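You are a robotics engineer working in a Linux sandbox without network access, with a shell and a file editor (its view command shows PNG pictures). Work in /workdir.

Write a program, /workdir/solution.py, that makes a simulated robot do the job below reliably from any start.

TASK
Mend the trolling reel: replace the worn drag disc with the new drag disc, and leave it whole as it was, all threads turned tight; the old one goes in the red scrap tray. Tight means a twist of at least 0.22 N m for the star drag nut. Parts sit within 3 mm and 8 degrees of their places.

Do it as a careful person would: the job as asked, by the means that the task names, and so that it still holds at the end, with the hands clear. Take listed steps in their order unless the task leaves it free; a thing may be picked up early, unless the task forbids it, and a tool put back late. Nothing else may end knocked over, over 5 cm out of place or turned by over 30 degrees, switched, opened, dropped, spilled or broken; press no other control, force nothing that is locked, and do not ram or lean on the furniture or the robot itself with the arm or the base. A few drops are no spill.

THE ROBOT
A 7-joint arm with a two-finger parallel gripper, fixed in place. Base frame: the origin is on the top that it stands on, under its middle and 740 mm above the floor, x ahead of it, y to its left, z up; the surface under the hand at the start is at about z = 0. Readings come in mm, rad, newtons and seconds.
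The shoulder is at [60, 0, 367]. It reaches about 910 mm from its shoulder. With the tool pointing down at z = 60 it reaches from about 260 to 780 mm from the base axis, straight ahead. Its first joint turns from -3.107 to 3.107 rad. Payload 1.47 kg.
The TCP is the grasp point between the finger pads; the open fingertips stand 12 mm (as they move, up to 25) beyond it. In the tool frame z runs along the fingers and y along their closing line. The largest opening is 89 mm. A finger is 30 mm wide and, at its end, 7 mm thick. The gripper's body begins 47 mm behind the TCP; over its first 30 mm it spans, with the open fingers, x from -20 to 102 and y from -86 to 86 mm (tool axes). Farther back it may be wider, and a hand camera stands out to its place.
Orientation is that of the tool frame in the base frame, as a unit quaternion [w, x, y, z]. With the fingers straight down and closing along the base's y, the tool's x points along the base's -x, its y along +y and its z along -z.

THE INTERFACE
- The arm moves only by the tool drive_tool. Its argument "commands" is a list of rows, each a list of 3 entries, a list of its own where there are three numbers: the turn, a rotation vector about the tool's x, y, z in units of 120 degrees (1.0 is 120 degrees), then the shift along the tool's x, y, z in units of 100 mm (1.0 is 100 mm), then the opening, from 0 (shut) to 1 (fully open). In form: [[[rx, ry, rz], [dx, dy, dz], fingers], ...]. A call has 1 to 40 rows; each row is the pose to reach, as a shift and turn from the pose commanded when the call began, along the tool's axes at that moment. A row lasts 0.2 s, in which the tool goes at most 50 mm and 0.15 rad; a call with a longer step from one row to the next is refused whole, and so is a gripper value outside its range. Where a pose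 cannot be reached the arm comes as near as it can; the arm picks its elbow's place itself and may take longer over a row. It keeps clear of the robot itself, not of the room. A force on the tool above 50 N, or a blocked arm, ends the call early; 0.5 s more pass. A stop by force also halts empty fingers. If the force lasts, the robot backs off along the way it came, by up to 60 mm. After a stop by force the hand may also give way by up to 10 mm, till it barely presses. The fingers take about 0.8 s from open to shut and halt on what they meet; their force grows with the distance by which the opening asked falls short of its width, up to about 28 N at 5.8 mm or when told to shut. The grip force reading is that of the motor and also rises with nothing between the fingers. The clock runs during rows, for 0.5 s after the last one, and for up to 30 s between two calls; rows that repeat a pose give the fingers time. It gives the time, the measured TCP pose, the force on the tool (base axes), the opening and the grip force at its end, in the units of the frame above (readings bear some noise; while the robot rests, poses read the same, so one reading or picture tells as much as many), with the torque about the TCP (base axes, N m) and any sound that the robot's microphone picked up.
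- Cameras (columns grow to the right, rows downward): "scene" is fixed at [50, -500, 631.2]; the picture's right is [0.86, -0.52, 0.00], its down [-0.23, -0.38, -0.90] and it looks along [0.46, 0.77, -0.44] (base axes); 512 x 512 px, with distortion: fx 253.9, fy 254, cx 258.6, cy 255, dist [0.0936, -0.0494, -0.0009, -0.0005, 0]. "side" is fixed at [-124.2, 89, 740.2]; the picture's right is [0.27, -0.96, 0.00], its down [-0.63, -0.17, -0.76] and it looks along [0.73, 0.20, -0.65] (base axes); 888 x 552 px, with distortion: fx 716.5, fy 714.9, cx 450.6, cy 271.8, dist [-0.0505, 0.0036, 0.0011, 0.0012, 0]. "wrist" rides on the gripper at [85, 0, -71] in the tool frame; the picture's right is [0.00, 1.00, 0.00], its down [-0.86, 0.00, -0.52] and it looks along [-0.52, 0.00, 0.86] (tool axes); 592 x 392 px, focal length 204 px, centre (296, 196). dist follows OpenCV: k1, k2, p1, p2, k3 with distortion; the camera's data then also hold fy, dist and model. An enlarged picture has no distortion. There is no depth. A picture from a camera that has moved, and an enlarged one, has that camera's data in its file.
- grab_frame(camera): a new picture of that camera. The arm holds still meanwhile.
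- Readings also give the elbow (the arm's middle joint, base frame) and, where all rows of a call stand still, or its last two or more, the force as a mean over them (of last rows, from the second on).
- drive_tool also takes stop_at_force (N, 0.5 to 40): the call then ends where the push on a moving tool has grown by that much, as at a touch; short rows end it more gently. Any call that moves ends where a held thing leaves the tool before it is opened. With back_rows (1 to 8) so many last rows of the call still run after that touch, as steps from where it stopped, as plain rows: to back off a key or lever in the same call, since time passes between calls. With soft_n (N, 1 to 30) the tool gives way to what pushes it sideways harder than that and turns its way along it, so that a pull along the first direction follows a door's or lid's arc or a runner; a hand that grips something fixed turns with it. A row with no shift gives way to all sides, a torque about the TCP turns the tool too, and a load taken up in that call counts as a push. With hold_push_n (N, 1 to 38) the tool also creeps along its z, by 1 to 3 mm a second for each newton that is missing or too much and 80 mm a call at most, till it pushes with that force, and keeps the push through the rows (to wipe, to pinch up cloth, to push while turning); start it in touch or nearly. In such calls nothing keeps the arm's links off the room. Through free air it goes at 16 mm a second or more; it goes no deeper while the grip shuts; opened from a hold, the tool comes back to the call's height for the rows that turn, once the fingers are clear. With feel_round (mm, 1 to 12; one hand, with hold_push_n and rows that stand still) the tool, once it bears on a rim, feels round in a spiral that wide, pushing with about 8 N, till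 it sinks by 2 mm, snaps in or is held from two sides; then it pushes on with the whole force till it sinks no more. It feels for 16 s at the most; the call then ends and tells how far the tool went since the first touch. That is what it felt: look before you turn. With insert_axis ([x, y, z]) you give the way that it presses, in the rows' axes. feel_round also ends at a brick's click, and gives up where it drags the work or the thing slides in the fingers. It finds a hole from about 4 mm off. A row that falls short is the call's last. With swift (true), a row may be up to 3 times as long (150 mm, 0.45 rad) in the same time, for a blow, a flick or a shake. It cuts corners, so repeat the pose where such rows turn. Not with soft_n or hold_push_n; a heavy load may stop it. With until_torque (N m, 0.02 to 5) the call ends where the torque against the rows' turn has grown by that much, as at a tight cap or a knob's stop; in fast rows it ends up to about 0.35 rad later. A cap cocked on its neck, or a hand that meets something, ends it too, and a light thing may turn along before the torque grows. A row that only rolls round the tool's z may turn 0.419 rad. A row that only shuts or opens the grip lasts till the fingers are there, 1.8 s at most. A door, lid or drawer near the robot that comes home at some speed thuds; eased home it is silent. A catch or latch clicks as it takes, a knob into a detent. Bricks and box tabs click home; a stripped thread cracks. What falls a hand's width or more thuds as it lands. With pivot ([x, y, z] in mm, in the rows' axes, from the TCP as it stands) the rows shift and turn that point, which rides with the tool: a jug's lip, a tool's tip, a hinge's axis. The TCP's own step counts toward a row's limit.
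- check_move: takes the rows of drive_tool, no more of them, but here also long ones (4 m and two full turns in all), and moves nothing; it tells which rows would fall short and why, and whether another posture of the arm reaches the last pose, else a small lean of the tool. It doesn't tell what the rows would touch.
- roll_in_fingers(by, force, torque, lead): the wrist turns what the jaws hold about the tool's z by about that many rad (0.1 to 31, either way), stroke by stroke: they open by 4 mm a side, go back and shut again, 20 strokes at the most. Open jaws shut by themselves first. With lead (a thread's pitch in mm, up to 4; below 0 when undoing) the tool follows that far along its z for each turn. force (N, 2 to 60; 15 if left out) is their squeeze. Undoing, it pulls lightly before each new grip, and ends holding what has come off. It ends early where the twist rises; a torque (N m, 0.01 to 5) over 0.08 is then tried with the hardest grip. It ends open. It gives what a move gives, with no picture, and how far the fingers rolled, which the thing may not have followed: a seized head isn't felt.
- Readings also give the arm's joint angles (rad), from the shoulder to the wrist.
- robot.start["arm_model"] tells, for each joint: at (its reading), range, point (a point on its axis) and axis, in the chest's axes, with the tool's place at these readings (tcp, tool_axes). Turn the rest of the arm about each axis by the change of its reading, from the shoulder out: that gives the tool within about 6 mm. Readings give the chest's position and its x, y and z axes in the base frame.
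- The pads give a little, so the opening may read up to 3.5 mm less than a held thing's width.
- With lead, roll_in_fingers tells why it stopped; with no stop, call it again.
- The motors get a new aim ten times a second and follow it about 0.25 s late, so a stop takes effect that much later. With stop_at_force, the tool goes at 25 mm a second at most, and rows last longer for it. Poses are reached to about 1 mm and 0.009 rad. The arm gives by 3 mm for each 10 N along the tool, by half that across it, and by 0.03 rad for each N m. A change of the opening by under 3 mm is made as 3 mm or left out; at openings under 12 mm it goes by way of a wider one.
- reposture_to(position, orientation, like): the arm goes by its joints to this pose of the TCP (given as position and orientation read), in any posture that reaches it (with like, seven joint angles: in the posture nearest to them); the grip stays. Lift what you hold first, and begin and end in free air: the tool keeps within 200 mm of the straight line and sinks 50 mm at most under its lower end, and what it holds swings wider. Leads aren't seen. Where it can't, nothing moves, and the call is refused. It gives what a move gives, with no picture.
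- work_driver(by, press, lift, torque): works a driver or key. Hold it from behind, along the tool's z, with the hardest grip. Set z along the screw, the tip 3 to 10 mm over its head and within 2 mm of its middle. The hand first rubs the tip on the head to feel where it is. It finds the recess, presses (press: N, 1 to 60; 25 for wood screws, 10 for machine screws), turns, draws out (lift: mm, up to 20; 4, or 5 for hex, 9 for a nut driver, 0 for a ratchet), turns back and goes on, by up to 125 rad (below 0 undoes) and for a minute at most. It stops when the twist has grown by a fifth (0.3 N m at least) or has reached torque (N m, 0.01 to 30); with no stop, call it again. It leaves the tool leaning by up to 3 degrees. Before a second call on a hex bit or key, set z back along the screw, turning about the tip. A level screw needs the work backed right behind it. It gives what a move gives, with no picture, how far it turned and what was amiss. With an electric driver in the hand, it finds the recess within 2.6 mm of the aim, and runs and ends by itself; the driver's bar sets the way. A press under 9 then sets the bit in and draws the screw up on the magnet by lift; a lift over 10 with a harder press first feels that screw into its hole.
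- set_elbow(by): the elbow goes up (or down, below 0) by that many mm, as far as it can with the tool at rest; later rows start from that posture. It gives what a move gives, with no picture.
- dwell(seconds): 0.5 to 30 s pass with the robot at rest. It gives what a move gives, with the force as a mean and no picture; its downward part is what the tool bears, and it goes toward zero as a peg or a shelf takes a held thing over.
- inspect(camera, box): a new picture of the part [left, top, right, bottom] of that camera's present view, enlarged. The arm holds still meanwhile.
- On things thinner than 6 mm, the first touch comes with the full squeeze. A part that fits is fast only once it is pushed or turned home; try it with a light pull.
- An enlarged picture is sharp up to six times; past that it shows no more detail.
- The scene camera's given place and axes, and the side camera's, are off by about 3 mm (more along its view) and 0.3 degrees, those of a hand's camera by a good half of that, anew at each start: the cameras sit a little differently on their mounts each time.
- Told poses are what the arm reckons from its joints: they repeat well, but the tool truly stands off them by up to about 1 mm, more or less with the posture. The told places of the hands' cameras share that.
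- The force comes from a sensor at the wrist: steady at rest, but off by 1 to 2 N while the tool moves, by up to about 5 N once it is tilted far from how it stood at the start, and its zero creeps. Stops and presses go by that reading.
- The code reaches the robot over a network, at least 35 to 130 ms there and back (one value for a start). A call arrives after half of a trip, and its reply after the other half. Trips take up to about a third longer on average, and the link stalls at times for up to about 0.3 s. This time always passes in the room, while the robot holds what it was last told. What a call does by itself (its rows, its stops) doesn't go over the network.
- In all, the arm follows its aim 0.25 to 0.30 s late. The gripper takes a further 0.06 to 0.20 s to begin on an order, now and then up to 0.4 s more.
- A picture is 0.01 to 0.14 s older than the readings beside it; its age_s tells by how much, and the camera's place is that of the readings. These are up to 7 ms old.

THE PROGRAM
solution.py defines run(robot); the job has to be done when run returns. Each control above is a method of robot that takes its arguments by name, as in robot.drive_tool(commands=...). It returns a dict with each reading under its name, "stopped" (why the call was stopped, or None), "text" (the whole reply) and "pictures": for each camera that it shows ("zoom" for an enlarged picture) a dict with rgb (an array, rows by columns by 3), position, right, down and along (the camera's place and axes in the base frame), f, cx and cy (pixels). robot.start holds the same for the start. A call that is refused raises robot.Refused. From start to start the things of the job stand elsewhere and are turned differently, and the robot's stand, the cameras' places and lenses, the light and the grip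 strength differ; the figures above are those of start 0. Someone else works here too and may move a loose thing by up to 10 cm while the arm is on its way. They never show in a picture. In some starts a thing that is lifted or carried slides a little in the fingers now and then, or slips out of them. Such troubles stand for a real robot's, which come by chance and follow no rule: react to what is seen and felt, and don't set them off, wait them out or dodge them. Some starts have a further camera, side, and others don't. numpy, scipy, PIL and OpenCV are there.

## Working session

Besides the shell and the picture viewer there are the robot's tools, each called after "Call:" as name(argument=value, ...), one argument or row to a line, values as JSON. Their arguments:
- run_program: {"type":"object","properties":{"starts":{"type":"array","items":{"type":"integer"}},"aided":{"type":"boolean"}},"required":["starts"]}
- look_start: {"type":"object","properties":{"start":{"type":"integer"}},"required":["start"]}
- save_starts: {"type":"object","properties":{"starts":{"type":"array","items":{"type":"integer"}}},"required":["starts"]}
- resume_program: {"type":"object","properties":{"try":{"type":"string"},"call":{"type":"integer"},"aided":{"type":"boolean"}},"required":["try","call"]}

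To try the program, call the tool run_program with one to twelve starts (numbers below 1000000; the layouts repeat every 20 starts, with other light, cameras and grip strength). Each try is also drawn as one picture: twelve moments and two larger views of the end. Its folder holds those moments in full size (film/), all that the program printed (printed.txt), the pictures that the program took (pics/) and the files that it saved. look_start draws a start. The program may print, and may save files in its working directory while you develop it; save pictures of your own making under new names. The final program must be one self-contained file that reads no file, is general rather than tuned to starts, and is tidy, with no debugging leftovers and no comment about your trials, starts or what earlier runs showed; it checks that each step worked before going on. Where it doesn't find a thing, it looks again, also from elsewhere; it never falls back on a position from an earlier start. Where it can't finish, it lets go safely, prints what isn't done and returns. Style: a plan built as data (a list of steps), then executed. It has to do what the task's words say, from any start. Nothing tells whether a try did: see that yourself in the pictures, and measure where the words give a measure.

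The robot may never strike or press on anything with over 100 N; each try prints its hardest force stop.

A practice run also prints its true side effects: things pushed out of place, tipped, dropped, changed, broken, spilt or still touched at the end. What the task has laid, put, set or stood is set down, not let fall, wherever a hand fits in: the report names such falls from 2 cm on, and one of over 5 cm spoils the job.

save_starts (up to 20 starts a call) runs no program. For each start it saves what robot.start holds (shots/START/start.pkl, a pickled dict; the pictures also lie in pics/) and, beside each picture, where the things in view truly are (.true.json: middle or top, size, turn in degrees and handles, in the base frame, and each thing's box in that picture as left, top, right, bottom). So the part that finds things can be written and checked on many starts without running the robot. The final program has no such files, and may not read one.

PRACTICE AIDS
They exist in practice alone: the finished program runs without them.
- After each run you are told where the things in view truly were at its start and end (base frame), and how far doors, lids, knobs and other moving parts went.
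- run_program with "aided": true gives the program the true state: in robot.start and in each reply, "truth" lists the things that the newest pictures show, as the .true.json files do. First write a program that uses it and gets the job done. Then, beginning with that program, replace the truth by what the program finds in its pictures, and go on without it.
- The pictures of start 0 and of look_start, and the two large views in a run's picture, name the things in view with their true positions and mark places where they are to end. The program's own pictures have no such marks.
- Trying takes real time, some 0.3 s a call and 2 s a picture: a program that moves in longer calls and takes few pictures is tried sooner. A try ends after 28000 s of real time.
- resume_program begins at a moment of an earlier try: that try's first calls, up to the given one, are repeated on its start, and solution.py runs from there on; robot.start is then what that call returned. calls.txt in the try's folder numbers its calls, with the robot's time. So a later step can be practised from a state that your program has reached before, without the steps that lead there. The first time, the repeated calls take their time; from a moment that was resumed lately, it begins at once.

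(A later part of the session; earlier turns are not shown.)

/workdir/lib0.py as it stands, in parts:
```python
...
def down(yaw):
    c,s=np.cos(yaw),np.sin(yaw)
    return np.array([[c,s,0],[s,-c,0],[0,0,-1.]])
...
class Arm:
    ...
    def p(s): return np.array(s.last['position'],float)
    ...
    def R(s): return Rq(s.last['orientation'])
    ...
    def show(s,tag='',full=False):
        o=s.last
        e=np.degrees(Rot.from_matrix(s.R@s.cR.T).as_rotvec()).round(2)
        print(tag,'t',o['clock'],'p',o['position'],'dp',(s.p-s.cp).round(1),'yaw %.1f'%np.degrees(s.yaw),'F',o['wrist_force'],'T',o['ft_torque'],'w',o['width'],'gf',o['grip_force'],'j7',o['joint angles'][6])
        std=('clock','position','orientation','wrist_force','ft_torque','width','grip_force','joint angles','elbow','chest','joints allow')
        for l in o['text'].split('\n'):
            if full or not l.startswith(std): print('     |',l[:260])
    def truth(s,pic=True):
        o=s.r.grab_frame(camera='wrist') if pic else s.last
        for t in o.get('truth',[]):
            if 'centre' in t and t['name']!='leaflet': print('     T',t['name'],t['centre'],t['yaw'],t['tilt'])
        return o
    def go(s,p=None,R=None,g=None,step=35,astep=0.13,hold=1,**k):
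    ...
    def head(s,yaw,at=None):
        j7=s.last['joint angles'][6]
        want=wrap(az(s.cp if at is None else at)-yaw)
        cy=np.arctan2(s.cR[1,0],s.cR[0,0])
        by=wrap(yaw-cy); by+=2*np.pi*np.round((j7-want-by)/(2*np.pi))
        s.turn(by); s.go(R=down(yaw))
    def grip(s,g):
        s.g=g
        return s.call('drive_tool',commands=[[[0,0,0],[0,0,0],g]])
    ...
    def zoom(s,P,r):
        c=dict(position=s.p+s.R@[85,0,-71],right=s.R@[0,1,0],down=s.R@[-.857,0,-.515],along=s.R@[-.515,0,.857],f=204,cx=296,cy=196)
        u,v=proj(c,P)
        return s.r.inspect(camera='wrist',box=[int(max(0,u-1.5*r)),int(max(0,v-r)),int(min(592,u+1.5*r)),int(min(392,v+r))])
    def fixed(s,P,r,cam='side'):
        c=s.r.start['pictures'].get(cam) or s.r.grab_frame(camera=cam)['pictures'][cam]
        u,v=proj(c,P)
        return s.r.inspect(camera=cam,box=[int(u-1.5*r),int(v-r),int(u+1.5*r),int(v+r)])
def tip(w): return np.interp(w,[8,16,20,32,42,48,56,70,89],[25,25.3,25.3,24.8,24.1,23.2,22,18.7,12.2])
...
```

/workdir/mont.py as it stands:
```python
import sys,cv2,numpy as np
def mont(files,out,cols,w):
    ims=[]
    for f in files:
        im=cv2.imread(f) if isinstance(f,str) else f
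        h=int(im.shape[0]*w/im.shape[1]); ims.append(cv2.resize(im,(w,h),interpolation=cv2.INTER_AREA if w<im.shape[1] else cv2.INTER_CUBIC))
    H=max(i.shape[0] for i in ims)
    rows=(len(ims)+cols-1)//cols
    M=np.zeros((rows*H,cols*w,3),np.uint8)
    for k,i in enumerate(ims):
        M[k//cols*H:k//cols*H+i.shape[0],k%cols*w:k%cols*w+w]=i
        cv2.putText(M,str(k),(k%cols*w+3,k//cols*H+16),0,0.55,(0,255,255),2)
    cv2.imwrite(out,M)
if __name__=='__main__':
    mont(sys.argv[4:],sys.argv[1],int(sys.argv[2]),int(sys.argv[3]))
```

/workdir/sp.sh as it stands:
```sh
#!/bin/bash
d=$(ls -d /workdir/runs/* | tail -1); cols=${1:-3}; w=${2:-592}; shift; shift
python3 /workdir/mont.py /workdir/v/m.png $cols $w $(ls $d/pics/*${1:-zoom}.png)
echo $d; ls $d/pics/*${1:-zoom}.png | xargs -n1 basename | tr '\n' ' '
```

Call:
run_program(
  starts=[5],
  aided=true,
)

```text
start 5: the program ran to its end; ended at 210 s after 32 calls; force stops 0; side effects: reel star is still touched; picture: runs/006_start5/film.png
truly, at the start (base frame, mm): new drag disc middle [558.0, 307.0, 17.0], turned -8.0 degrees; reel spool middle [380.0, 285.0, 63.0], turned 0.0 degrees; pressure ring middle [380.0, 285.0, 82.0], turned 0.0 degrees; spacer sleeve middle [380.0, 285.0, 93.0], turned 0.0 degrees; star drag nut middle [380.0, 285.0, 107.0], turned 0.0 degrees; spindle cap middle [380.0, 285.0, 127.0], turned 0.0 degrees; red scrap tray inside top [561.0, 131.0, 4.0], turned 27.0 degrees; red scrap tray middle [561.0, 131.0, 11.0], turned 27.0 degrees
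truly, at the end (base frame, mm): new drag disc middle [558.0, 307.0, 17.0], turned -8.0 degrees; reel spool middle [380.0, 285.0, 63.0], turned 0.0 degrees; pressure ring middle [380.0, 285.0, 82.0], turned 0.0 degrees; spacer sleeve middle [380.0, 285.0, 93.0], turned 0.0 degrees; star drag nut middle [380.0, 285.0, 119.0], turned 59.0 degrees; spindle cap middle [330.0, 119.0, 8.0], turned 0.0 degrees; red scrap tray inside top [561.0, 131.0, 4.0], turned 27.0 degrees; peg stand middle [558.0, 307.0, 12.0], turned -8.0 degrees; leaflet middle [447.0, 506.0, 133.0], turned -7.0 degrees; red scrap tray middle [561.0, 131.0, 11.0], turned 27.0 degrees
as the tool got
     T new drag disc [558.0, 307.0, 17.0] -8.0 0
     T reel spool [380.0, 285.0, 63.0] 0.0 0
     T pressure ring [380.0, 285.0, 82.0] 0.0 0
     T spacer sleeve [380.0, 285.0, 93.0] 0.0 0
     T star drag nut [380.0, 285.0, 107.0] 0.0 0
     T spindle cap [330.0, 119.0, 8.0] 0.0 0
     T red scrap tray [561.0, 131.0, 11.0] 27.0 0
     T peg stand [558.0, 307.0, 12.0] -8.0 0
 t 31.4 p [379.2, 285.6, 125.3] dp [-0.8  0.6 -0.7] yaw -0.1 F [0.3, -0.2, 0.0] T [0.03, 0.05, 0.0] w 56.0 gf 0.0 j7 0.92
grip nut t 33.1 p [379.1, 285.0, 125.5] dp [-0.9  0.  -0.5] yaw -0.1 F [-0.5, -3.5, 1.8] T [0.11, 0.28, 0.12] w 42.0 gf 27.7 j7 0.92
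     | mean force: [-0.19, -2.08, 0.57]
roll t 101.5 p [380.1, 284.9, 128.8] dp [0. 0. 0.] yaw -119.6 F [0.0, -0.2, -0.2] T [0.03, 0.01, 0.0] w 62.0 gf 0.0 j7 -2.929
     | mean force: [0.11, -0.2, -0.2]
     | fingers rolled: -16.755
     | strokes: 6
     T new drag disc [558.0, 307.0, 17.0] -8.0 0
     T reel spool [380.0, 285.0, 63.0] 0.0 0
     T pressure ring [380.0, 285.0, 82.0] 0.0 0
     T spacer sleeve [380.0, 285.0, 93.0] 0.0 0
     T star drag nut [380.0, 285.0, 110.0] -120.0 0
     T spindle cap [330.0, 119.0, 8.0] 0.0 0
     T peg stand [558.0, 307.0, 12.0] -8.0 0
     T red scrap tray [561.0, 131.0, 11.0] 27.0 0
roll t 163.7 p [379.8, 285.2, 131.6] dp [0. 0. 0.] yaw -119.6 F [-0.1, 0.1, -0.2] T [-0.02, -0.02, 0.01] w 62.0 gf 0.0 j7 -2.967
     | mean force: [0.04, 0.03, -0.25]
     | fingers rolled: -12.566
     | strokes: 5
     T new drag disc [558.0, 307.0, 17.0] -8.0 0
     T reel spool [380.0, 285.0, 63.0] 0.0 0
     T pressure ring [380.0, 285.0, 82.0] 0.0 0
     T spacer sleeve [380.0, 285.0, 93.0] 0.0 0
     T star drag nut [380.0, 285.0, 113.0] -120.0 0
     T spindle cap [330.0, 119.0, 8.0] 0.0 0
     T peg stand [558.0, 307.0, 12.0] -8.0 0
     T red scrap tray [561.0, 131.0, 11.0] 27.0 0
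roll t 209.8 p [379.5, 285.2, 138.6] dp [0. 0. 0.] yaw -119.5 F [0.2, -0.4, -0.2] T [0.04, 0.03, 0.0] w 42.4 gf 27.2 j7 -2.943
     | fingers rolled: -9.425
     | strokes: 4
     | stopped: it has come off its thread and is still held
     T new drag disc [558.0, 307.0, 17.0] -8.0 0
     T reel spool [380.0, 285.0, 63.0] 0.0 0
     T pressure ring [380.0, 285.0, 82.0] 0.0 0
     T spacer sleeve [380.0, 285.0, 93.0] 0.0 0
     T star drag nut [380.0, 285.0, 119.0] 59.0 0
     T spindle cap [330.0, 119.0, 8.0] 0.0 0
     T peg stand [558.0, 307.0, 12.0] -8.0 0
     T red scrap tray [561.0, 131.0, 11.0] 27.0 0
```

```bash
cd /workdir; ./sp.sh 3 592; head -3 runs/006_start5/printed.txt; cat runs/006_start5/calls.txt | tr '\n' ';'
```

```text
/workdir/runs/006_start5
017_zoom.png 024_zoom.png 025_zoom.png 029_zoom.png 039_zoom.png 040_zoom.png pulled t 13.4 p [380.3, 284.7, 175.1] dp [ 0.3 -0.3  0.1] yaw -90.0 F [0.2, 0.3, -0.5] T [-0.03, 0.03, 0.01] w 16.0 gf 28.0 j7 2.351
     | heard: pop
park t 20.1 p [330.4, 119.4, 27.7] dp [0. 0. 0.] yaw -90.0 F [0.4, 0.0, -0.2] T [0.02, 0.06, 0.01] w 16.0 gf 28.1 j7 2.189
1 3.2 s drive_tool;2 4.2 s drive_tool;3 6.8 s drive_tool;4 8.4 s drive_tool;5 9.6 s drive_tool;6 13.4 s drive_tool;7 14.4 s drive_tool;8 16.2 s drive_tool;9 18.0 s drive_tool;10 20.1 s drive_tool;11 21.3 s drive_tool;12 22.5 s drive_tool;13 22.5 s grab_frame;14 22.6 s inspect;15 24.2 s drive_tool;16 26.0 s drive_tool;17 27.6 s drive_tool;18 28.6 s drive_tool;19 29.8 s drive_tool;20 29.9 s inspect;21 29.9 s inspect;22 31.4 s drive_tool;23 33.1 s drive_tool;24 33.2 s inspect;25 101.5 s roll_in_fingers;26 101.5 s grab_frame;27 163.7 s roll_in_fingers;28 163.8 s grab_frame;29 209.8 s roll_in_fingers;30 209.8 s grab_frame;31 209.9 s inspect;32 209.9 s inspect;
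```

View /workdir/v/m.png

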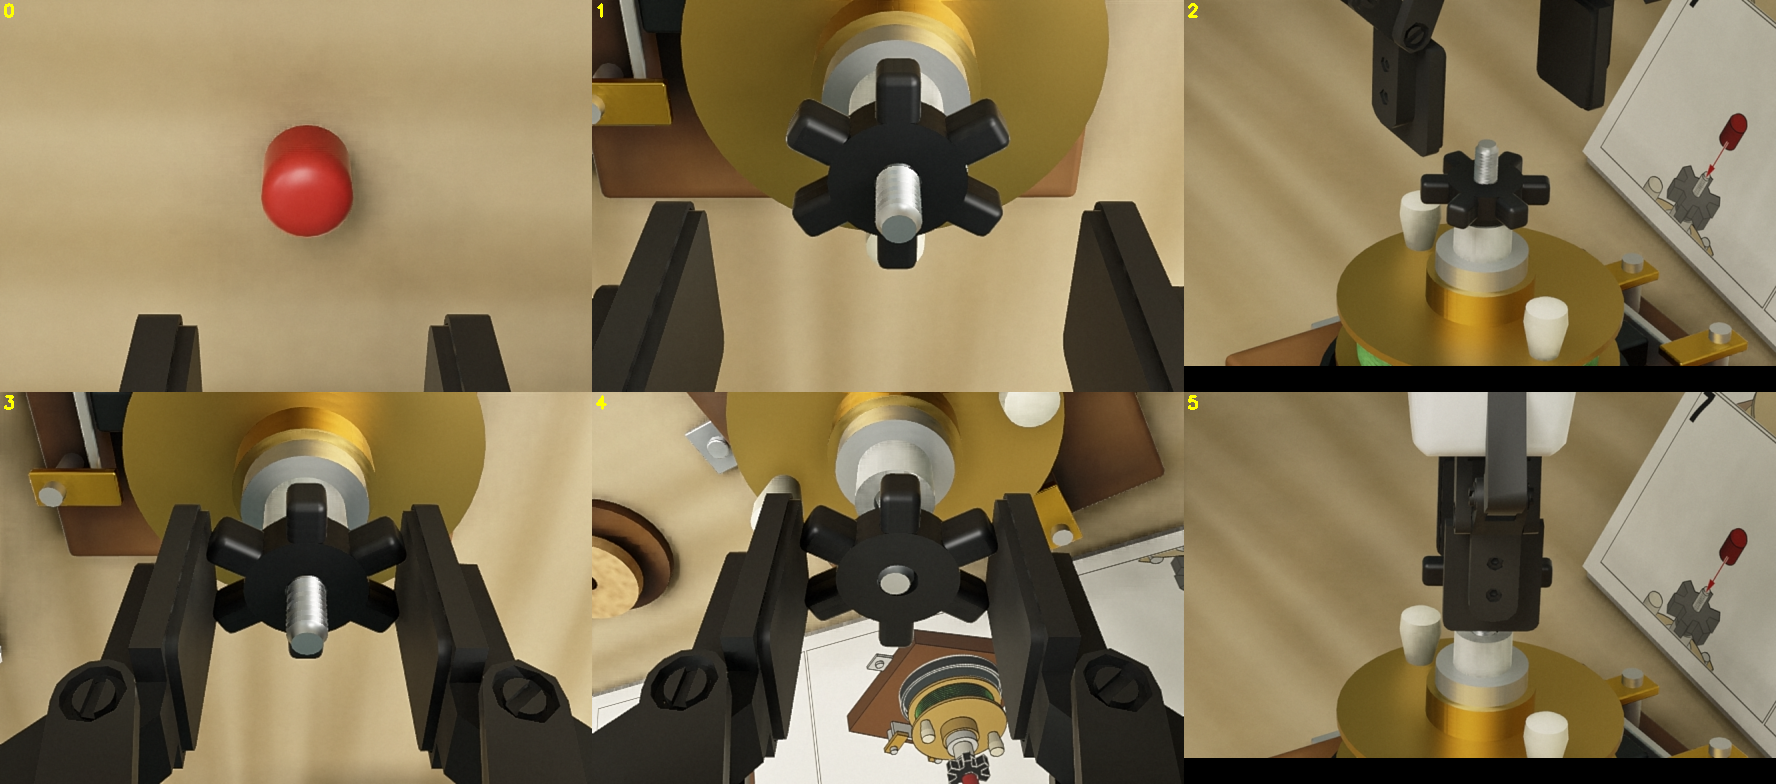

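```bash
cd /workdir; cat > tail.py <<'E'
def park(a,xy,z):
    a.go([*xy,200]); a.go([*xy,z+8])
    a.go([*xy,z-6],step=1.5,stop_at_force=3); a.show('park')
    w=a.last['width']; a.grip((w+12)/89); a.go([*xy,90]); a.zoom([*xy,8],60); a.go([*xy,200])
def run(robot):
    a=Arm(robot); X,Y=380,285; a.g=0
    a.go([X,Y,175],step=4); a.show('up'); a.zoom(a.p+[0,0,-18],60); a.go([X,Y,200])
    park(a,(400,110),138.6-112)
    a.head(0)
    for name,w,z0,ztip,xy in (('sleeve',20,86,88,(330,50)),('ring',31,78,79.5,(410,30)),('spool',36,40,68,(470,-60)),('disc',48,34,33,(561,131))):
        a.go([X,Y,200],g=(w+14)/89); a.go([X,Y,160]); a.zoom([X,Y,90],80); a.fixed([X,Y,80],50)
        z=ztip+tip(w)
        a.go([X,Y,z],step=4,stop_at_force=5); a.show(name); a.grip(0); a.show('grip')
        a.zoom([X,Y,z-20],90)
        a.go([X,Y,z+135-z0],step=5,stop_at_force=15); a.show('up'); a.truth(); a.zoom(a.p+[0,0,-20],90); a.go([X,Y,200])
        park(a,xy,z-z0+(4 if name=='disc' else 0))
    a.go([X,Y,200]); a.go([X,Y,160]); a.zoom([X,Y,90],80); a.fixed([X,Y,80],50)
    a.truth()
E
cat lib0.py tail.py > solution.py
```

```text
(no output)
```

Call:
resume_program(
  try="runs/006_start5",
  call=29,
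  aided=true,
)

```text
start 5: the program crashed; ended at 319 s after 87 calls; force stops 4, the hardest at 74 N; side effects: none; picture: runs/007_start5/film.png
truly, at the start (base frame, mm): new drag disc middle [558.0, 307.0, 17.0], turned -8.0 degrees; reel spool middle [380.0, 285.0, 63.0], turned 0.0 degrees; pressure ring middle [380.0, 285.0, 82.0], turned 0.0 degrees; spacer sleeve middle [380.0, 285.0, 93.0], turned 0.0 degrees; star drag nut middle [380.0, 285.0, 107.0], turned 0.0 degrees; spindle cap middle [380.0, 285.0, 127.0], turned 0.0 degrees; red scrap tray inside top [561.0, 131.0, 4.0], turned 27.0 degrees; red scrap tray middle [561.0, 131.0, 11.0], turned 27.0 degrees
truly, at the end (base frame, mm): new drag disc middle [558.0, 307.0, 17.0], turned -8.0 degrees; reel spool middle [471.0, -60.0, 23.0], turned 0.0 degrees; pressure ring middle [410.0, 30.0, 4.0], turned 0.0 degrees; spacer sleeve middle [331.0, 49.0, 7.0], turned 0.0 degrees; star drag nut middle [400.0, 110.0, 7.0], turned 59.0 degrees; spindle cap middle [330.0, 119.0, 8.0], turned 0.0 degrees; worn drag disc middle [380.0, 285.0, 37.0], turned 0.0 degrees; red scrap tray inside top [561.0, 131.0, 4.0], turned 27.0 degrees; peg stand middle [558.0, 307.0, 12.0], turned -8.0 degrees; red scrap tray middle [561.0, 131.0, 11.0], turned 27.0 degrees; leaflet middle [447.0, 506.0, 133.0], turned -7.0 degrees
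 [0.03, 0.04, -0.01] w 61.6 gf 0.1 j7 0.286
     | stopped in row 22: the force on the tool changed by as much as was asked; the commanded pose now lies on the row's line, as far along as the tool got
grip t 310.9 p [380.3, 284.8, 80.9] dp [0.1 0.1 0. ] yaw -0.0 F [-0.3, 0.1, 0.8] T [-0.14, 0.12, -0.08] w 10.0 gf 27.8 j7 0.286
     | mean force: [0.12, 0.01, 0.12]
up t 312.1 p [380.3, 284.8, 80.9] dp [0. 0. 0.] yaw 0.0 F [-0.1, -0.2, 0.0] T [0.08, 0.06, -0.07] w 10.0 gf 27.7 j7 0.284
     | stopped in row 3: the force on the tool changed by as much as was asked; the commanded pose now lies on the row's line, as far along as the tool got
     T new drag disc [558.0, 307.0, 17.0] -8.0 0
     T reel spool [471.0, -60.0, 23.0] 0.0 0
     T pressure ring [410.0, 30.0, 4.0] 0.0 0
     T spacer sleeve [331.0, 49.0, 7.0] 0.0 0
     T star drag nut [400.0, 110.0, 7.0] 59.0 0
     T spindle cap [330.0, 119.0, 8.0] 0.0 0
     T worn drag disc [380.0, 285.0, 37.0] 0.0 0
     T peg stand [558.0, 307.0, 12.0] -8.0 0
     T red scrap tray [561.0, 131.0, 11.0] 27.0 0
park t 316.1 p [380.9, 284.8, 86.1] dp [0. 0. 0.] yaw 5.2 F [0.0, 0.5, 0.4] T [-0.01, 0.25, 0.1] w 10.0 gf 27.5 j7 0.169
     | stops so far: 3, the hardest at 74 N
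     | stopped in row 2: the force on the tool changed by as much as was asked; the commanded pose now lies on the row's line, as far along as the tool got
Traceback (most recent call last):
  File "solution.py", line 100, in run
    park(a,xy,z-z0+(4 if name=='disc' else 0))
    ~~~~^^^^^^^^^^^^^^^^^^^^^^^^^^^^^^^^^^^^^^
  File "solution.py", line 88, in park
    w=a.last['width']; a.grip((w+12)/89); a.go([*xy,90]); a.zoom([*xy,8],60); a.go([*xy,200])
                                                          ~~~~~~^^^^^^^^^^^^
  File "solution.py", line 75, in zoom
    return s.r.inspect(camera='wrist',box=[int(max(0,u-1.5*r)),int(max(0,v-r)),int(min(592,u+1.5*r)),int(min(392,v+r))])
           ~~~~~~~~~~~^^^^^^^^^^^^^^^^^^^^^^^^^^^^^^^^^^^^^^^^^^^^^^^^^^^^^^^^^^^^^^^^^^^^^^^^^^^^^^^^^^^^^^^^^^^^^^^^^^
Refused: -8 is not a number from 0 to 392
```

```bash
cd /workdir; ./sp.sh 4 480; grep -v "  T \|mean force" runs/007_start5/printed.txt | cut -c1-170 | head -40
```

```text
/workdir/runs/007_start5
040_zoom.png 048_zoom.png 054_zoom.png 056_zoom.png 060_zoom.png 063_zoom.png 071_zoom.png 075_zoom.png 077_zoom.png 080_zoom.png 084_zoom.png 091_zoom.png 096_zoom.png 098_zoom.png 101_zoom.png 104_zoom.png 112_zoom.png 116_zoom.png 118_zoom.png 122_zoom.png 125_zoom.png up t 212.6 p [379.7, 285.2, 175.4] dp [-0.3  0.2  0.4] yaw -119.5 F [0.1, -0.1, -0.3] T [-0.01, 0.01, -0.01] w 42.4 gf 27.5 j7 -2.896
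park t 219.7 p [400.3, 110.2, 26.5] dp [0. 0. 0.] yaw -119.3 F [-0.1, 0.0, 0.5] T [0.0, -0.01, 0.01] w 42.4 gf 26.9 j7 -2.876
     | stopped in row 8: the force on the tool changed by as much as was asked; the commanded pose now lies on the row's line, as far along as the tool got
sleeve t 234.3 p [380.2, 284.3, 113.2] dp [ 0.2 -0.7 -0.1] yaw -0.1 F [0.1, 0.0, -0.3] T [-0.02, 0.04, 0.0] w 34.0 gf 0.1 j7 0.339
grip t 235.5 p [380.3, 284.4, 113.2] dp [ 0.3 -0.6 -0.1] yaw -0.1 F [0.3, 0.5, -0.2] T [-0.01, 0.04, 0.0] w 20.0 gf 28.1 j7 0.339
up t 238.4 p [380.6, 284.4, 162.2] dp [ 0.6 -0.6 -0.1] yaw -0.1 F [0.3, -0.3, -0.5] T [0.03, 0.05, -0.01] w 20.0 gf 28.1 j7 0.497
park t 246.1 p [331.6, 49.5, 26.8] dp [0. 0. 0.] yaw 0.2 F [-0.1, 0.0, 0.3] T [-0.02, 0.02, -0.01] w 20.0 gf 27.5 j7 1.333
     | stopped in row 7: the force on the tool changed by as much as was asked; the commanded pose now lies on the row's line, as far along as the tool got
ring t 257.9 p [380.9, 284.6, 104.4] dp [ 0.9 -0.4  0.1] yaw 0.0 F [0.1, -0.3, -0.3] T [0.03, 0.03, 0.0] w 44.8 gf 0.0 j7 0.307
grip t 259.1 p [380.8, 284.6, 104.4] dp [ 0.8 -0.4  0.1] yaw 0.0 F [0.1, -0.2, -0.2] T [0.01, 0.04, -0.01] w 30.4 gf 28.0 j7 0.307
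up t 262.4 p [381.0, 284.4, 161.6] dp [ 1.  -0.6  0.3] yaw 0.0 F [0.0, -0.2, -0.6] T [0.02, 0.0, -0.01] w 30.4 gf 28.1 j7 0.483
park t 270.1 p [410.0, 29.8, 26.2] dp [0. 0. 0.] yaw 0.0 F [-0.1, -0.1, 0.0] T [0.0, 0.03, 0.0] w 30.4 gf 28.1 j7 0.969
     | stopped in row 8: the force on the tool changed by as much as was asked; the commanded pose now lies on the row's line, as far along as the tool got
spool t 282.4 p [379.6, 285.1, 93.2] dp [-0.4  0.1  0.7] yaw -0.1 F [0.4, -0.3, -0.5] T [0.03, 0.08, 0.0] w 49.6 gf 0.0 j7 0.319
grip t 283.6 p [380.1, 284.9, 93.2] dp [ 0.1 -0.1  0.7] yaw -0.0 F [0.2, -0.3, -0.1] T [0.07, 0.07, 0.0] w 36.0 gf 27.9 j7 0.316
up t 288.2 p [380.0, 284.3, 188.0] dp [ 0.  -0.7  0.5] yaw 0.0 F [0.5, 0.1, -1.8] T [-0.02, 0.09, -0.01] w 36.0 gf 28.2 j7 0.595
park t 295.9 p [470.1, -59.9, 53.1] dp [0. 0. 0.] yaw -0.0 F [0.1, -0.3, 0.2] T [0.02, 0.07, 0.0] w 36.0 gf 27.9 j7 0.518
     | stopped in row 7: the force on the tool changed by as much as was asked; the commanded pose now lies on the row's line, as far along as the tool got
disc t 309.3 p [380.2, 284.7, 80.9] dp [0. 0. 0.] yaw -0.0 F [0.1, -0.2, -0.1] T [0.03, 0.04, -0.01] w 61.6 gf 0.1 j7 0.286
     | stopped in row 22: the force on the tool changed by as much as was asked; the commanded pose now lies on the row's line, as far along as the tool got
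grip t 310.9 p [380.3, 284.8, 80.9] dp [0.1 0.1 0. ] yaw -0.0 F [-0.3, 0.1, 0.8] T [-0.14, 0.12, -0.08] w 10.0 gf 27.8 j7 0.286
up t 312.1 p [380.3, 284.8, 80.9] dp [0. 0. 0.] yaw 0.0 F [-0.1, -0.2, 0.0] T [0.08, 0.06, -0.07] w 10.0 gf 27.7 j7 0.284
     | stopped in row 3: the force on the tool changed by as much as was asked; the commanded pose now lies on the row's line, as far along as the tool got
park t 316.1 p [380.9, 284.8, 86.1] dp [0. 0. 0.] yaw 5.2 F [0.0, 0.5, 0.4] T [-0.01, 0.25, 0.1] w 10.0 gf 27.5 j7 0.169
     | stops so far: 3, the hardest at 74 N
     | stopped in row 2: the force on the tool changed by as much as was asked; the commanded pose now lies on the row's line, as far along as the tool got
Traceback (most recent call last):
  File "solution.py", line 100, in run
    park(a,xy,z-z0+(4 if name=='disc' else 0))
    ~~~~^^^^^^^^^^^^^^^^^^^^^^^^^^^^^^^^^^^^^^
  File "solution.py", line 88, in park
    w=a.last['width']; a.grip((w+12)/89); a.go([*xy,90]); a.zoom([*xy,8],60); a.go([*xy,200])
                                                          ~~~~~~^^^^^^^^^^^^
  File "solution.py", line 75, in zoom
    return s.r.inspect(camera='wrist',box=[int(max(0,u-1.5*r)),int(max(0,v-r)),int(min(592,u+1.5*r)),int(min(392,v+r))])
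           ~~~~~~~~~~~^^^^^^^^^^^^^^^^^^^^^^^^^^^^^^^^^^^^^^^^^^^^^^^^^^^^^^^^^^^^^^^^^^^^^^^^^^^^^^^^^^^^^^^^^^^^^^^^^^
```

View /workdir/v/m.png

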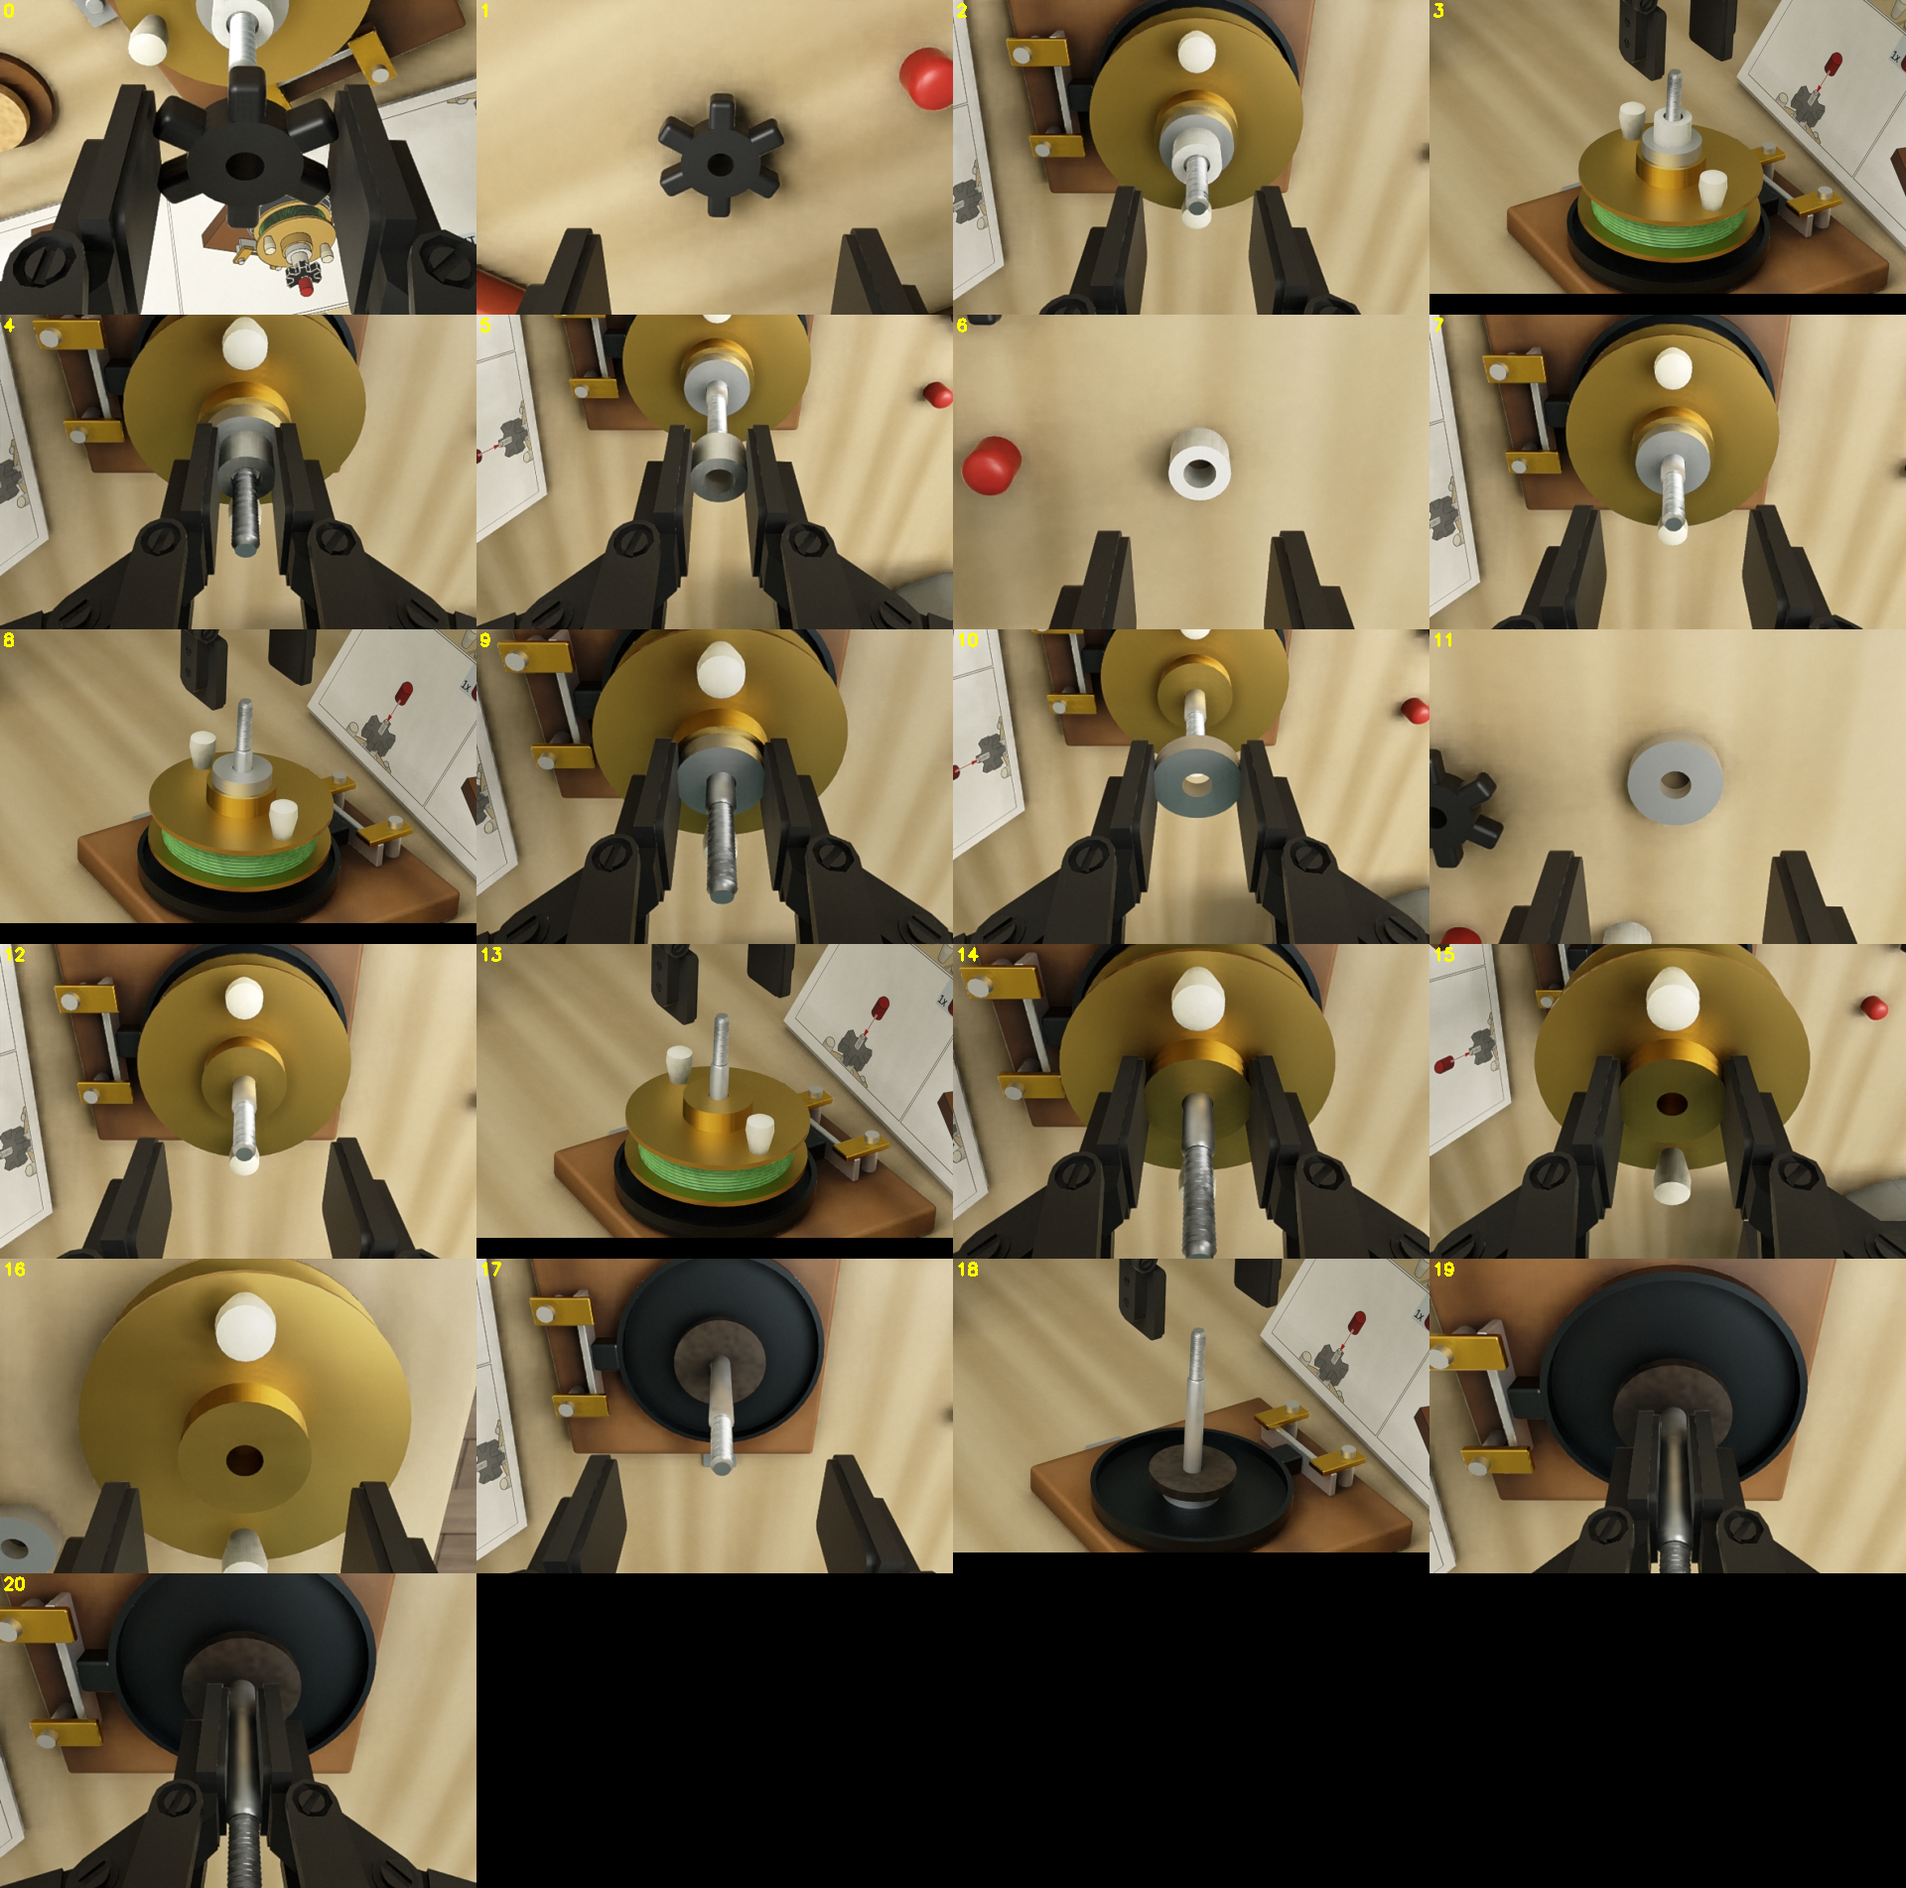

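```bash
cd /workdir; tail -22 runs/007_start5/calls.txt | tr '\n' ';'; cat >> lib0.py <<'E'
def lean(yaw,th):
    return down(yaw)@Rot.from_rotvec([0,-th,0]).as_matrix()
E
cat > tail.py <<'E'
def run(robot):
    a=Arm(robot); X,Y=380,285
    a.go([X,Y,200],g=20/89)
    # depth of the bowl floor, the stand's plate and the base
    for nm,xy,yaw in (('stand',(558,307),0),):
        a.go([*xy,200],g=54/89); a.go([*xy,50]); a.go([*xy,20],step=1,stop_at_force=3); a.show(nm); print(a.p[2]-tip(54))
        a.go([*xy,200])
    a.go([X,Y,200],g=62/89)
    th=np.radians(30); yaw=np.radians(-90)
    a.head(yaw); R=lean(yaw,th); print(R)
    G=np.array([5,0,17.2])
    at=lambda z: np.array([X,Y,z])-R@G
    a.go(at(160),R); a.show('leaned'); a.fixed([X,Y-20,150],90); a.zoom([X,Y,130],70)
    a.go(at(50),step=5,stop_at_force=3); a.show('down'); 
    a.go(at(20),step=1,stop_at_force=3); a.show('floor'); print((a.p+R@G))
    a.fixed([X,Y-20,70],80)
    a.go(at(37)); a.grip(0); a.show('grip'); a.zoom([X,Y,37],70); a.truth()
    a.go(at(150),step=4,stop_at_force=10); a.show('up'); a.zoom(a.p+R@G,70); a.truth(); a.fixed([X,Y-20,150],70)
E
cat lib0.py tail.py > solution.py
```

```text
94 295.9 s drive_tool;95 296.9 s drive_tool;96 298.2 s drive_tool;97 298.2 s inspect;98 299.8 s drive_tool;99 303.0 s drive_tool;100 304.2 s drive_tool;101 304.2 s inspect;102 304.3 s grab_frame;103 304.4 s inspect;104 309.3 s drive_tool;105 310.9 s drive_tool;106 310.9 s inspect;107 312.1 s drive_tool;108 312.1 s grab_frame;109 312.2 s inspect;110 313.1 s drive_tool;111 314.1 s drive_tool;112 315.1 s drive_tool;113 316.1 s drive_tool;114 317.3 s drive_tool;115 318.4 s drive_tool;
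```

Call:
resume_program(
  try="runs/007_start5",
  call=99,
  aided=true,
)

```text
start 5: the program ran to its end; ended at 342 s after 25 calls; force stops 0; side effects: reel worn is still touched; picture: runs/008_start5/film.png
truly, at the start (base frame, mm): new drag disc middle [558.0, 307.0, 17.0], turned -8.0 degrees; reel spool middle [380.0, 285.0, 63.0], turned 0.0 degrees; pressure ring middle [380.0, 285.0, 82.0], turned 0.0 degrees; spacer sleeve middle [380.0, 285.0, 93.0], turned 0.0 degrees; star drag nut middle [380.0, 285.0, 107.0], turned 0.0 degrees; spindle cap middle [380.0, 285.0, 127.0], turned 0.0 degrees; red scrap tray inside top [561.0, 131.0, 4.0], turned 27.0 degrees; red scrap tray middle [561.0, 131.0, 11.0], turned 27.0 degrees
truly, at the end (base frame, mm): new drag disc middle [558.0, 307.0, 17.0], turned -8.0 degrees; reel spool middle [471.0, -60.0, 23.0], turned 0.0 degrees; pressure ring middle [410.0, 30.0, 4.0], turned 0.0 degrees; spacer sleeve middle [331.0, 49.0, 7.0], turned 0.0 degrees; star drag nut middle [400.0, 110.0, 7.0], turned 59.0 degrees; spindle cap middle [330.0, 119.0, 8.0], turned 0.0 degrees; worn drag disc middle [380.0, 285.0, 150.0], turned 0.0 degrees; red scrap tray inside top [561.0, 131.0, 4.0], turned 27.0 degrees; leaflet middle [447.0, 506.0, 133.0], turned -7.0 degrees; peg stand middle [558.0, 307.0, 12.0], turned -8.0 degrees; red scrap tray middle [561.0, 131.0, 11.0], turned 27.0 degrees
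stand t 313.8 p [558.7, 306.5, 28.6] dp [0. 0. 0.] yaw 0.0 F [-0.1, -0.4, 0.4] T [0.03, 0.02, 0.0] w 53.6 gf 0.4 j7 0.134
     | stopped in row 25: the force on the tool changed by as much as was asked; the commanded pose now lies on the row's line, as far along as the tool got
6.300000000000001
[[ 5.30287619e-17 -1.00000000e+00 -3.06161700e-17]
 [-8.66025404e-01 -6.12323400e-17  5.00000000e-01]
 [-5.00000000e-01  0.00000000e+00 -8.66025404e-01]]
leaned t 322.0 p [379.9, 281.2, 177.1] dp [-0.1  0.5 -0.3] yaw -89.4 F [0.2, -0.1, 0.3] T [-0.01, 0.04, 0.01] w 61.6 gf 0.0 j7 1.122
down t 327.4 p [381.1, 282.1, 66.6] dp [ 1.1  1.4 -0.8] yaw -89.5 F [0.3, -0.3, 0.3] T [0.0, 0.04, 0.01] w 61.6 gf 0.0 j7 0.695
floor t 332.1 p [381.3, 282.2, 49.8] dp [0. 0. 0.] yaw -89.6 F [0.2, -0.2, 1.2] T [-0.04, 0.09, 0.02] w 61.6 gf 0.0 j7 0.658
     | stopped in row 20: the force on the tool changed by as much as was asked; the commanded pose now lies on the row's line, as far along as the tool got
[381.3        286.46987298  32.40436305]
grip t 335.0 p [379.7, 280.5, 54.7] dp [-0.3 -0.2  0.3] yaw -89.4 F [0.5, -0.3, 0.0] T [0.06, 0.06, 0.03] w 48.0 gf 27.7 j7 0.66
     | mean force: [0.43, -0.31, 0.4]
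     T new drag disc [558.0, 307.0, 17.0] -8.0 0
     T reel spool [471.0, -60.0, 23.0] 0.0 0
     T pressure ring [410.0, 30.0, 4.0] 0.0 0
     T spacer sleeve [331.0, 49.0, 7.0] 0.0 0
     T star drag nut [400.0, 110.0, 7.0] 59.0 0
     T spindle cap [330.0, 119.0, 8.0] 0.0 0
     T worn drag disc [380.0, 285.0, 37.0] 0.0 0
     T peg stand [558.0, 307.0, 12.0] -8.0 0
     T red scrap tray [561.0, 131.0, 11.0] 27.0 0
up t 341.7 p [379.5, 280.6, 167.5] dp [-0.5 -0.1  0.1] yaw -89.4 F [0.4, -0.4, -0.2] T [0.02, 0.06, 0.01] w 48.0 gf 27.7 j7 1.056
     T new drag disc [558.0, 307.0, 17.0] -8.0 0
     T reel spool [471.0, -60.0, 23.0] 0.0 0
     T pressure ring [410.0, 30.0, 4.0] 0.0 0
     T spacer sleeve [331.0, 49.0, 7.0] 0.0 0
     T star drag nut [400.0, 110.0, 7.0] 59.0 0
     T spindle cap [330.0, 119.0, 8.0] 0.0 0
     T worn drag disc [380.0, 285.0, 150.0] 0.0 0
     T peg stand [558.0, 307.0, 12.0] -8.0 0
     T red scrap tray [561.0, 131.0, 11.0] 27.0 0
```

```bash
cd /workdir; ./sp.sh 3 592
```

```text
/workdir/runs/008_start5
128_zoom.png 129_zoom.png 134_zoom.png 137_zoom.png 140_zoom.png 143_zoom.png 
```

View /workdir/v/m.png

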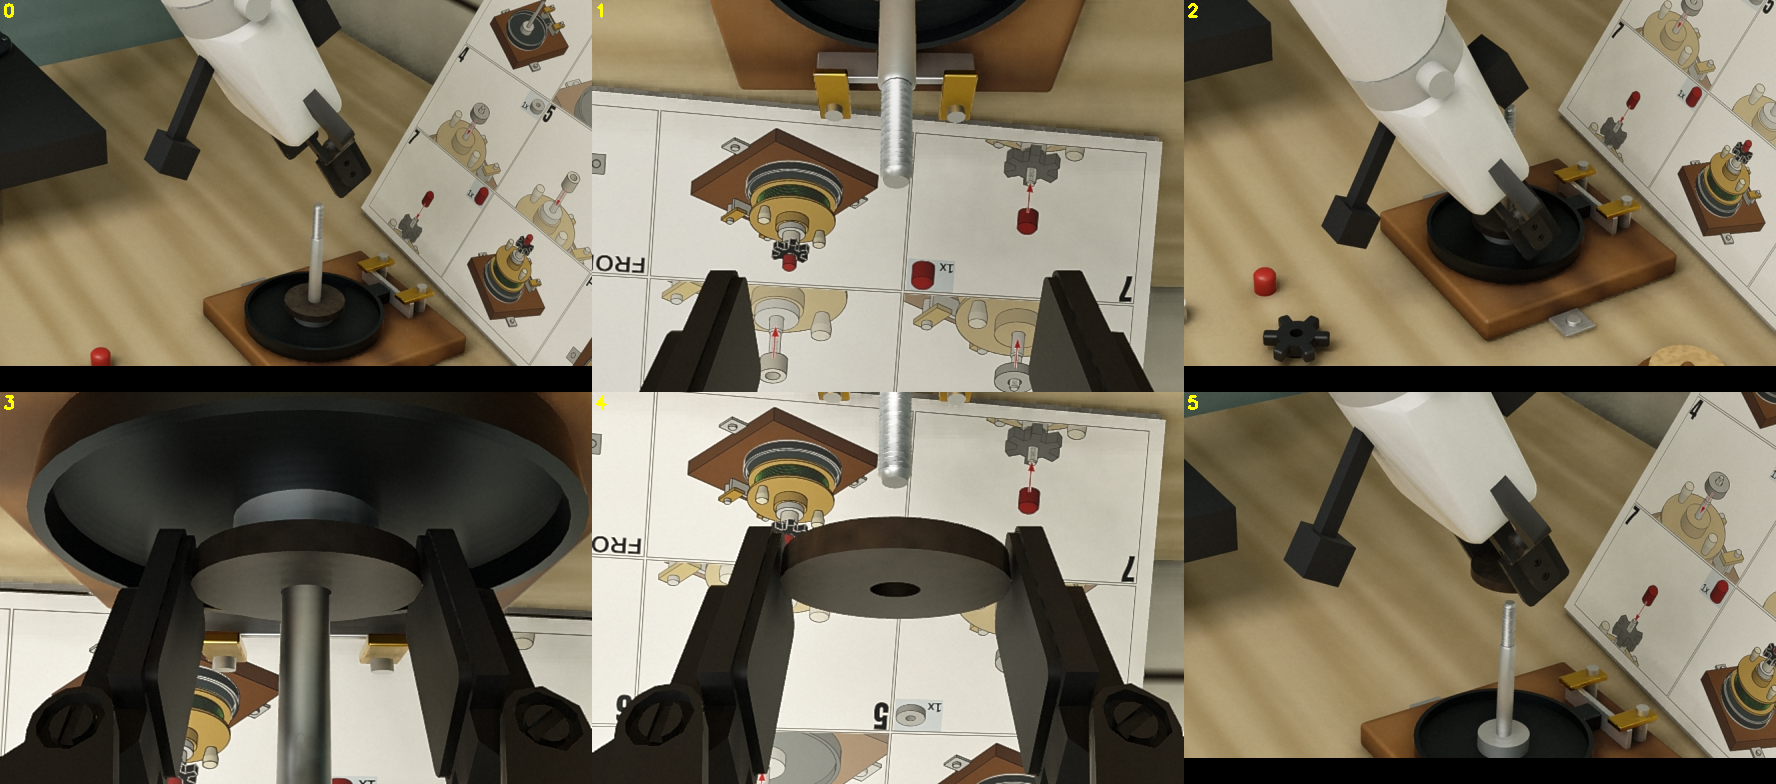

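```bash
cd /workdir; tail -6 runs/008_start5/calls.txt | tr '\n' ';'; cat > tail.py <<'E'
def run(robot):
    a=Arm(robot); X,Y=380,285; a.g=0
    th=np.radians(30); yaw=np.radians(-90)
    R=lean(yaw,th)
    G=np.array([5,0,17.2])
    at=lambda z,dx=0,dy=0: np.array([X+dx,Y+dy,z])-R@G
    def sh(t):
        o=a.last; print(t,'G',(a.p+a.R@G-[X,Y,0]).round(1),'F',o['wrist_force'],'T',o['ft_torque'],'w',o['width'],(o['stopped'] or '')[:20],'t',o['clock'])
    a.go(at(140),R)
    for dx,dy in ((0,0),(1,0),(-1,0),(0,1),(0,-1),(2,0),(-2,0),(0,2),(0,-2),(3,0),(0,3),(0,-3)):
        a.go(at(136,dx,dy),R); sh('  over %s %s'%(dx,dy))
        a.go(at(120,dx,dy),R,step=1.5,stop_at_force=5); sh('  in')
        if not a.last['stopped']:
            a.go(at(90,dx,dy),R,step=2,stop_at_force=5); sh('  step')
        a.go(at(136,dx/2,dy/2),R,step=5); a.truth()
E
sed -i "s/if 'centre' in t and t\['name'\]!='leaflet'/if 'centre' in t and t['name'] in WATCH/" lib0.py; echo "WATCH=['worn drag disc']" >> lib0.py; cat lib0.py tail.py > solution.py
```

```text
119 335.1 s grab_frame;120 341.7 s drive_tool;121 341.7 s inspect;122 341.8 s grab_frame;123 341.9 s grab_frame;124 341.9 s inspect;
```

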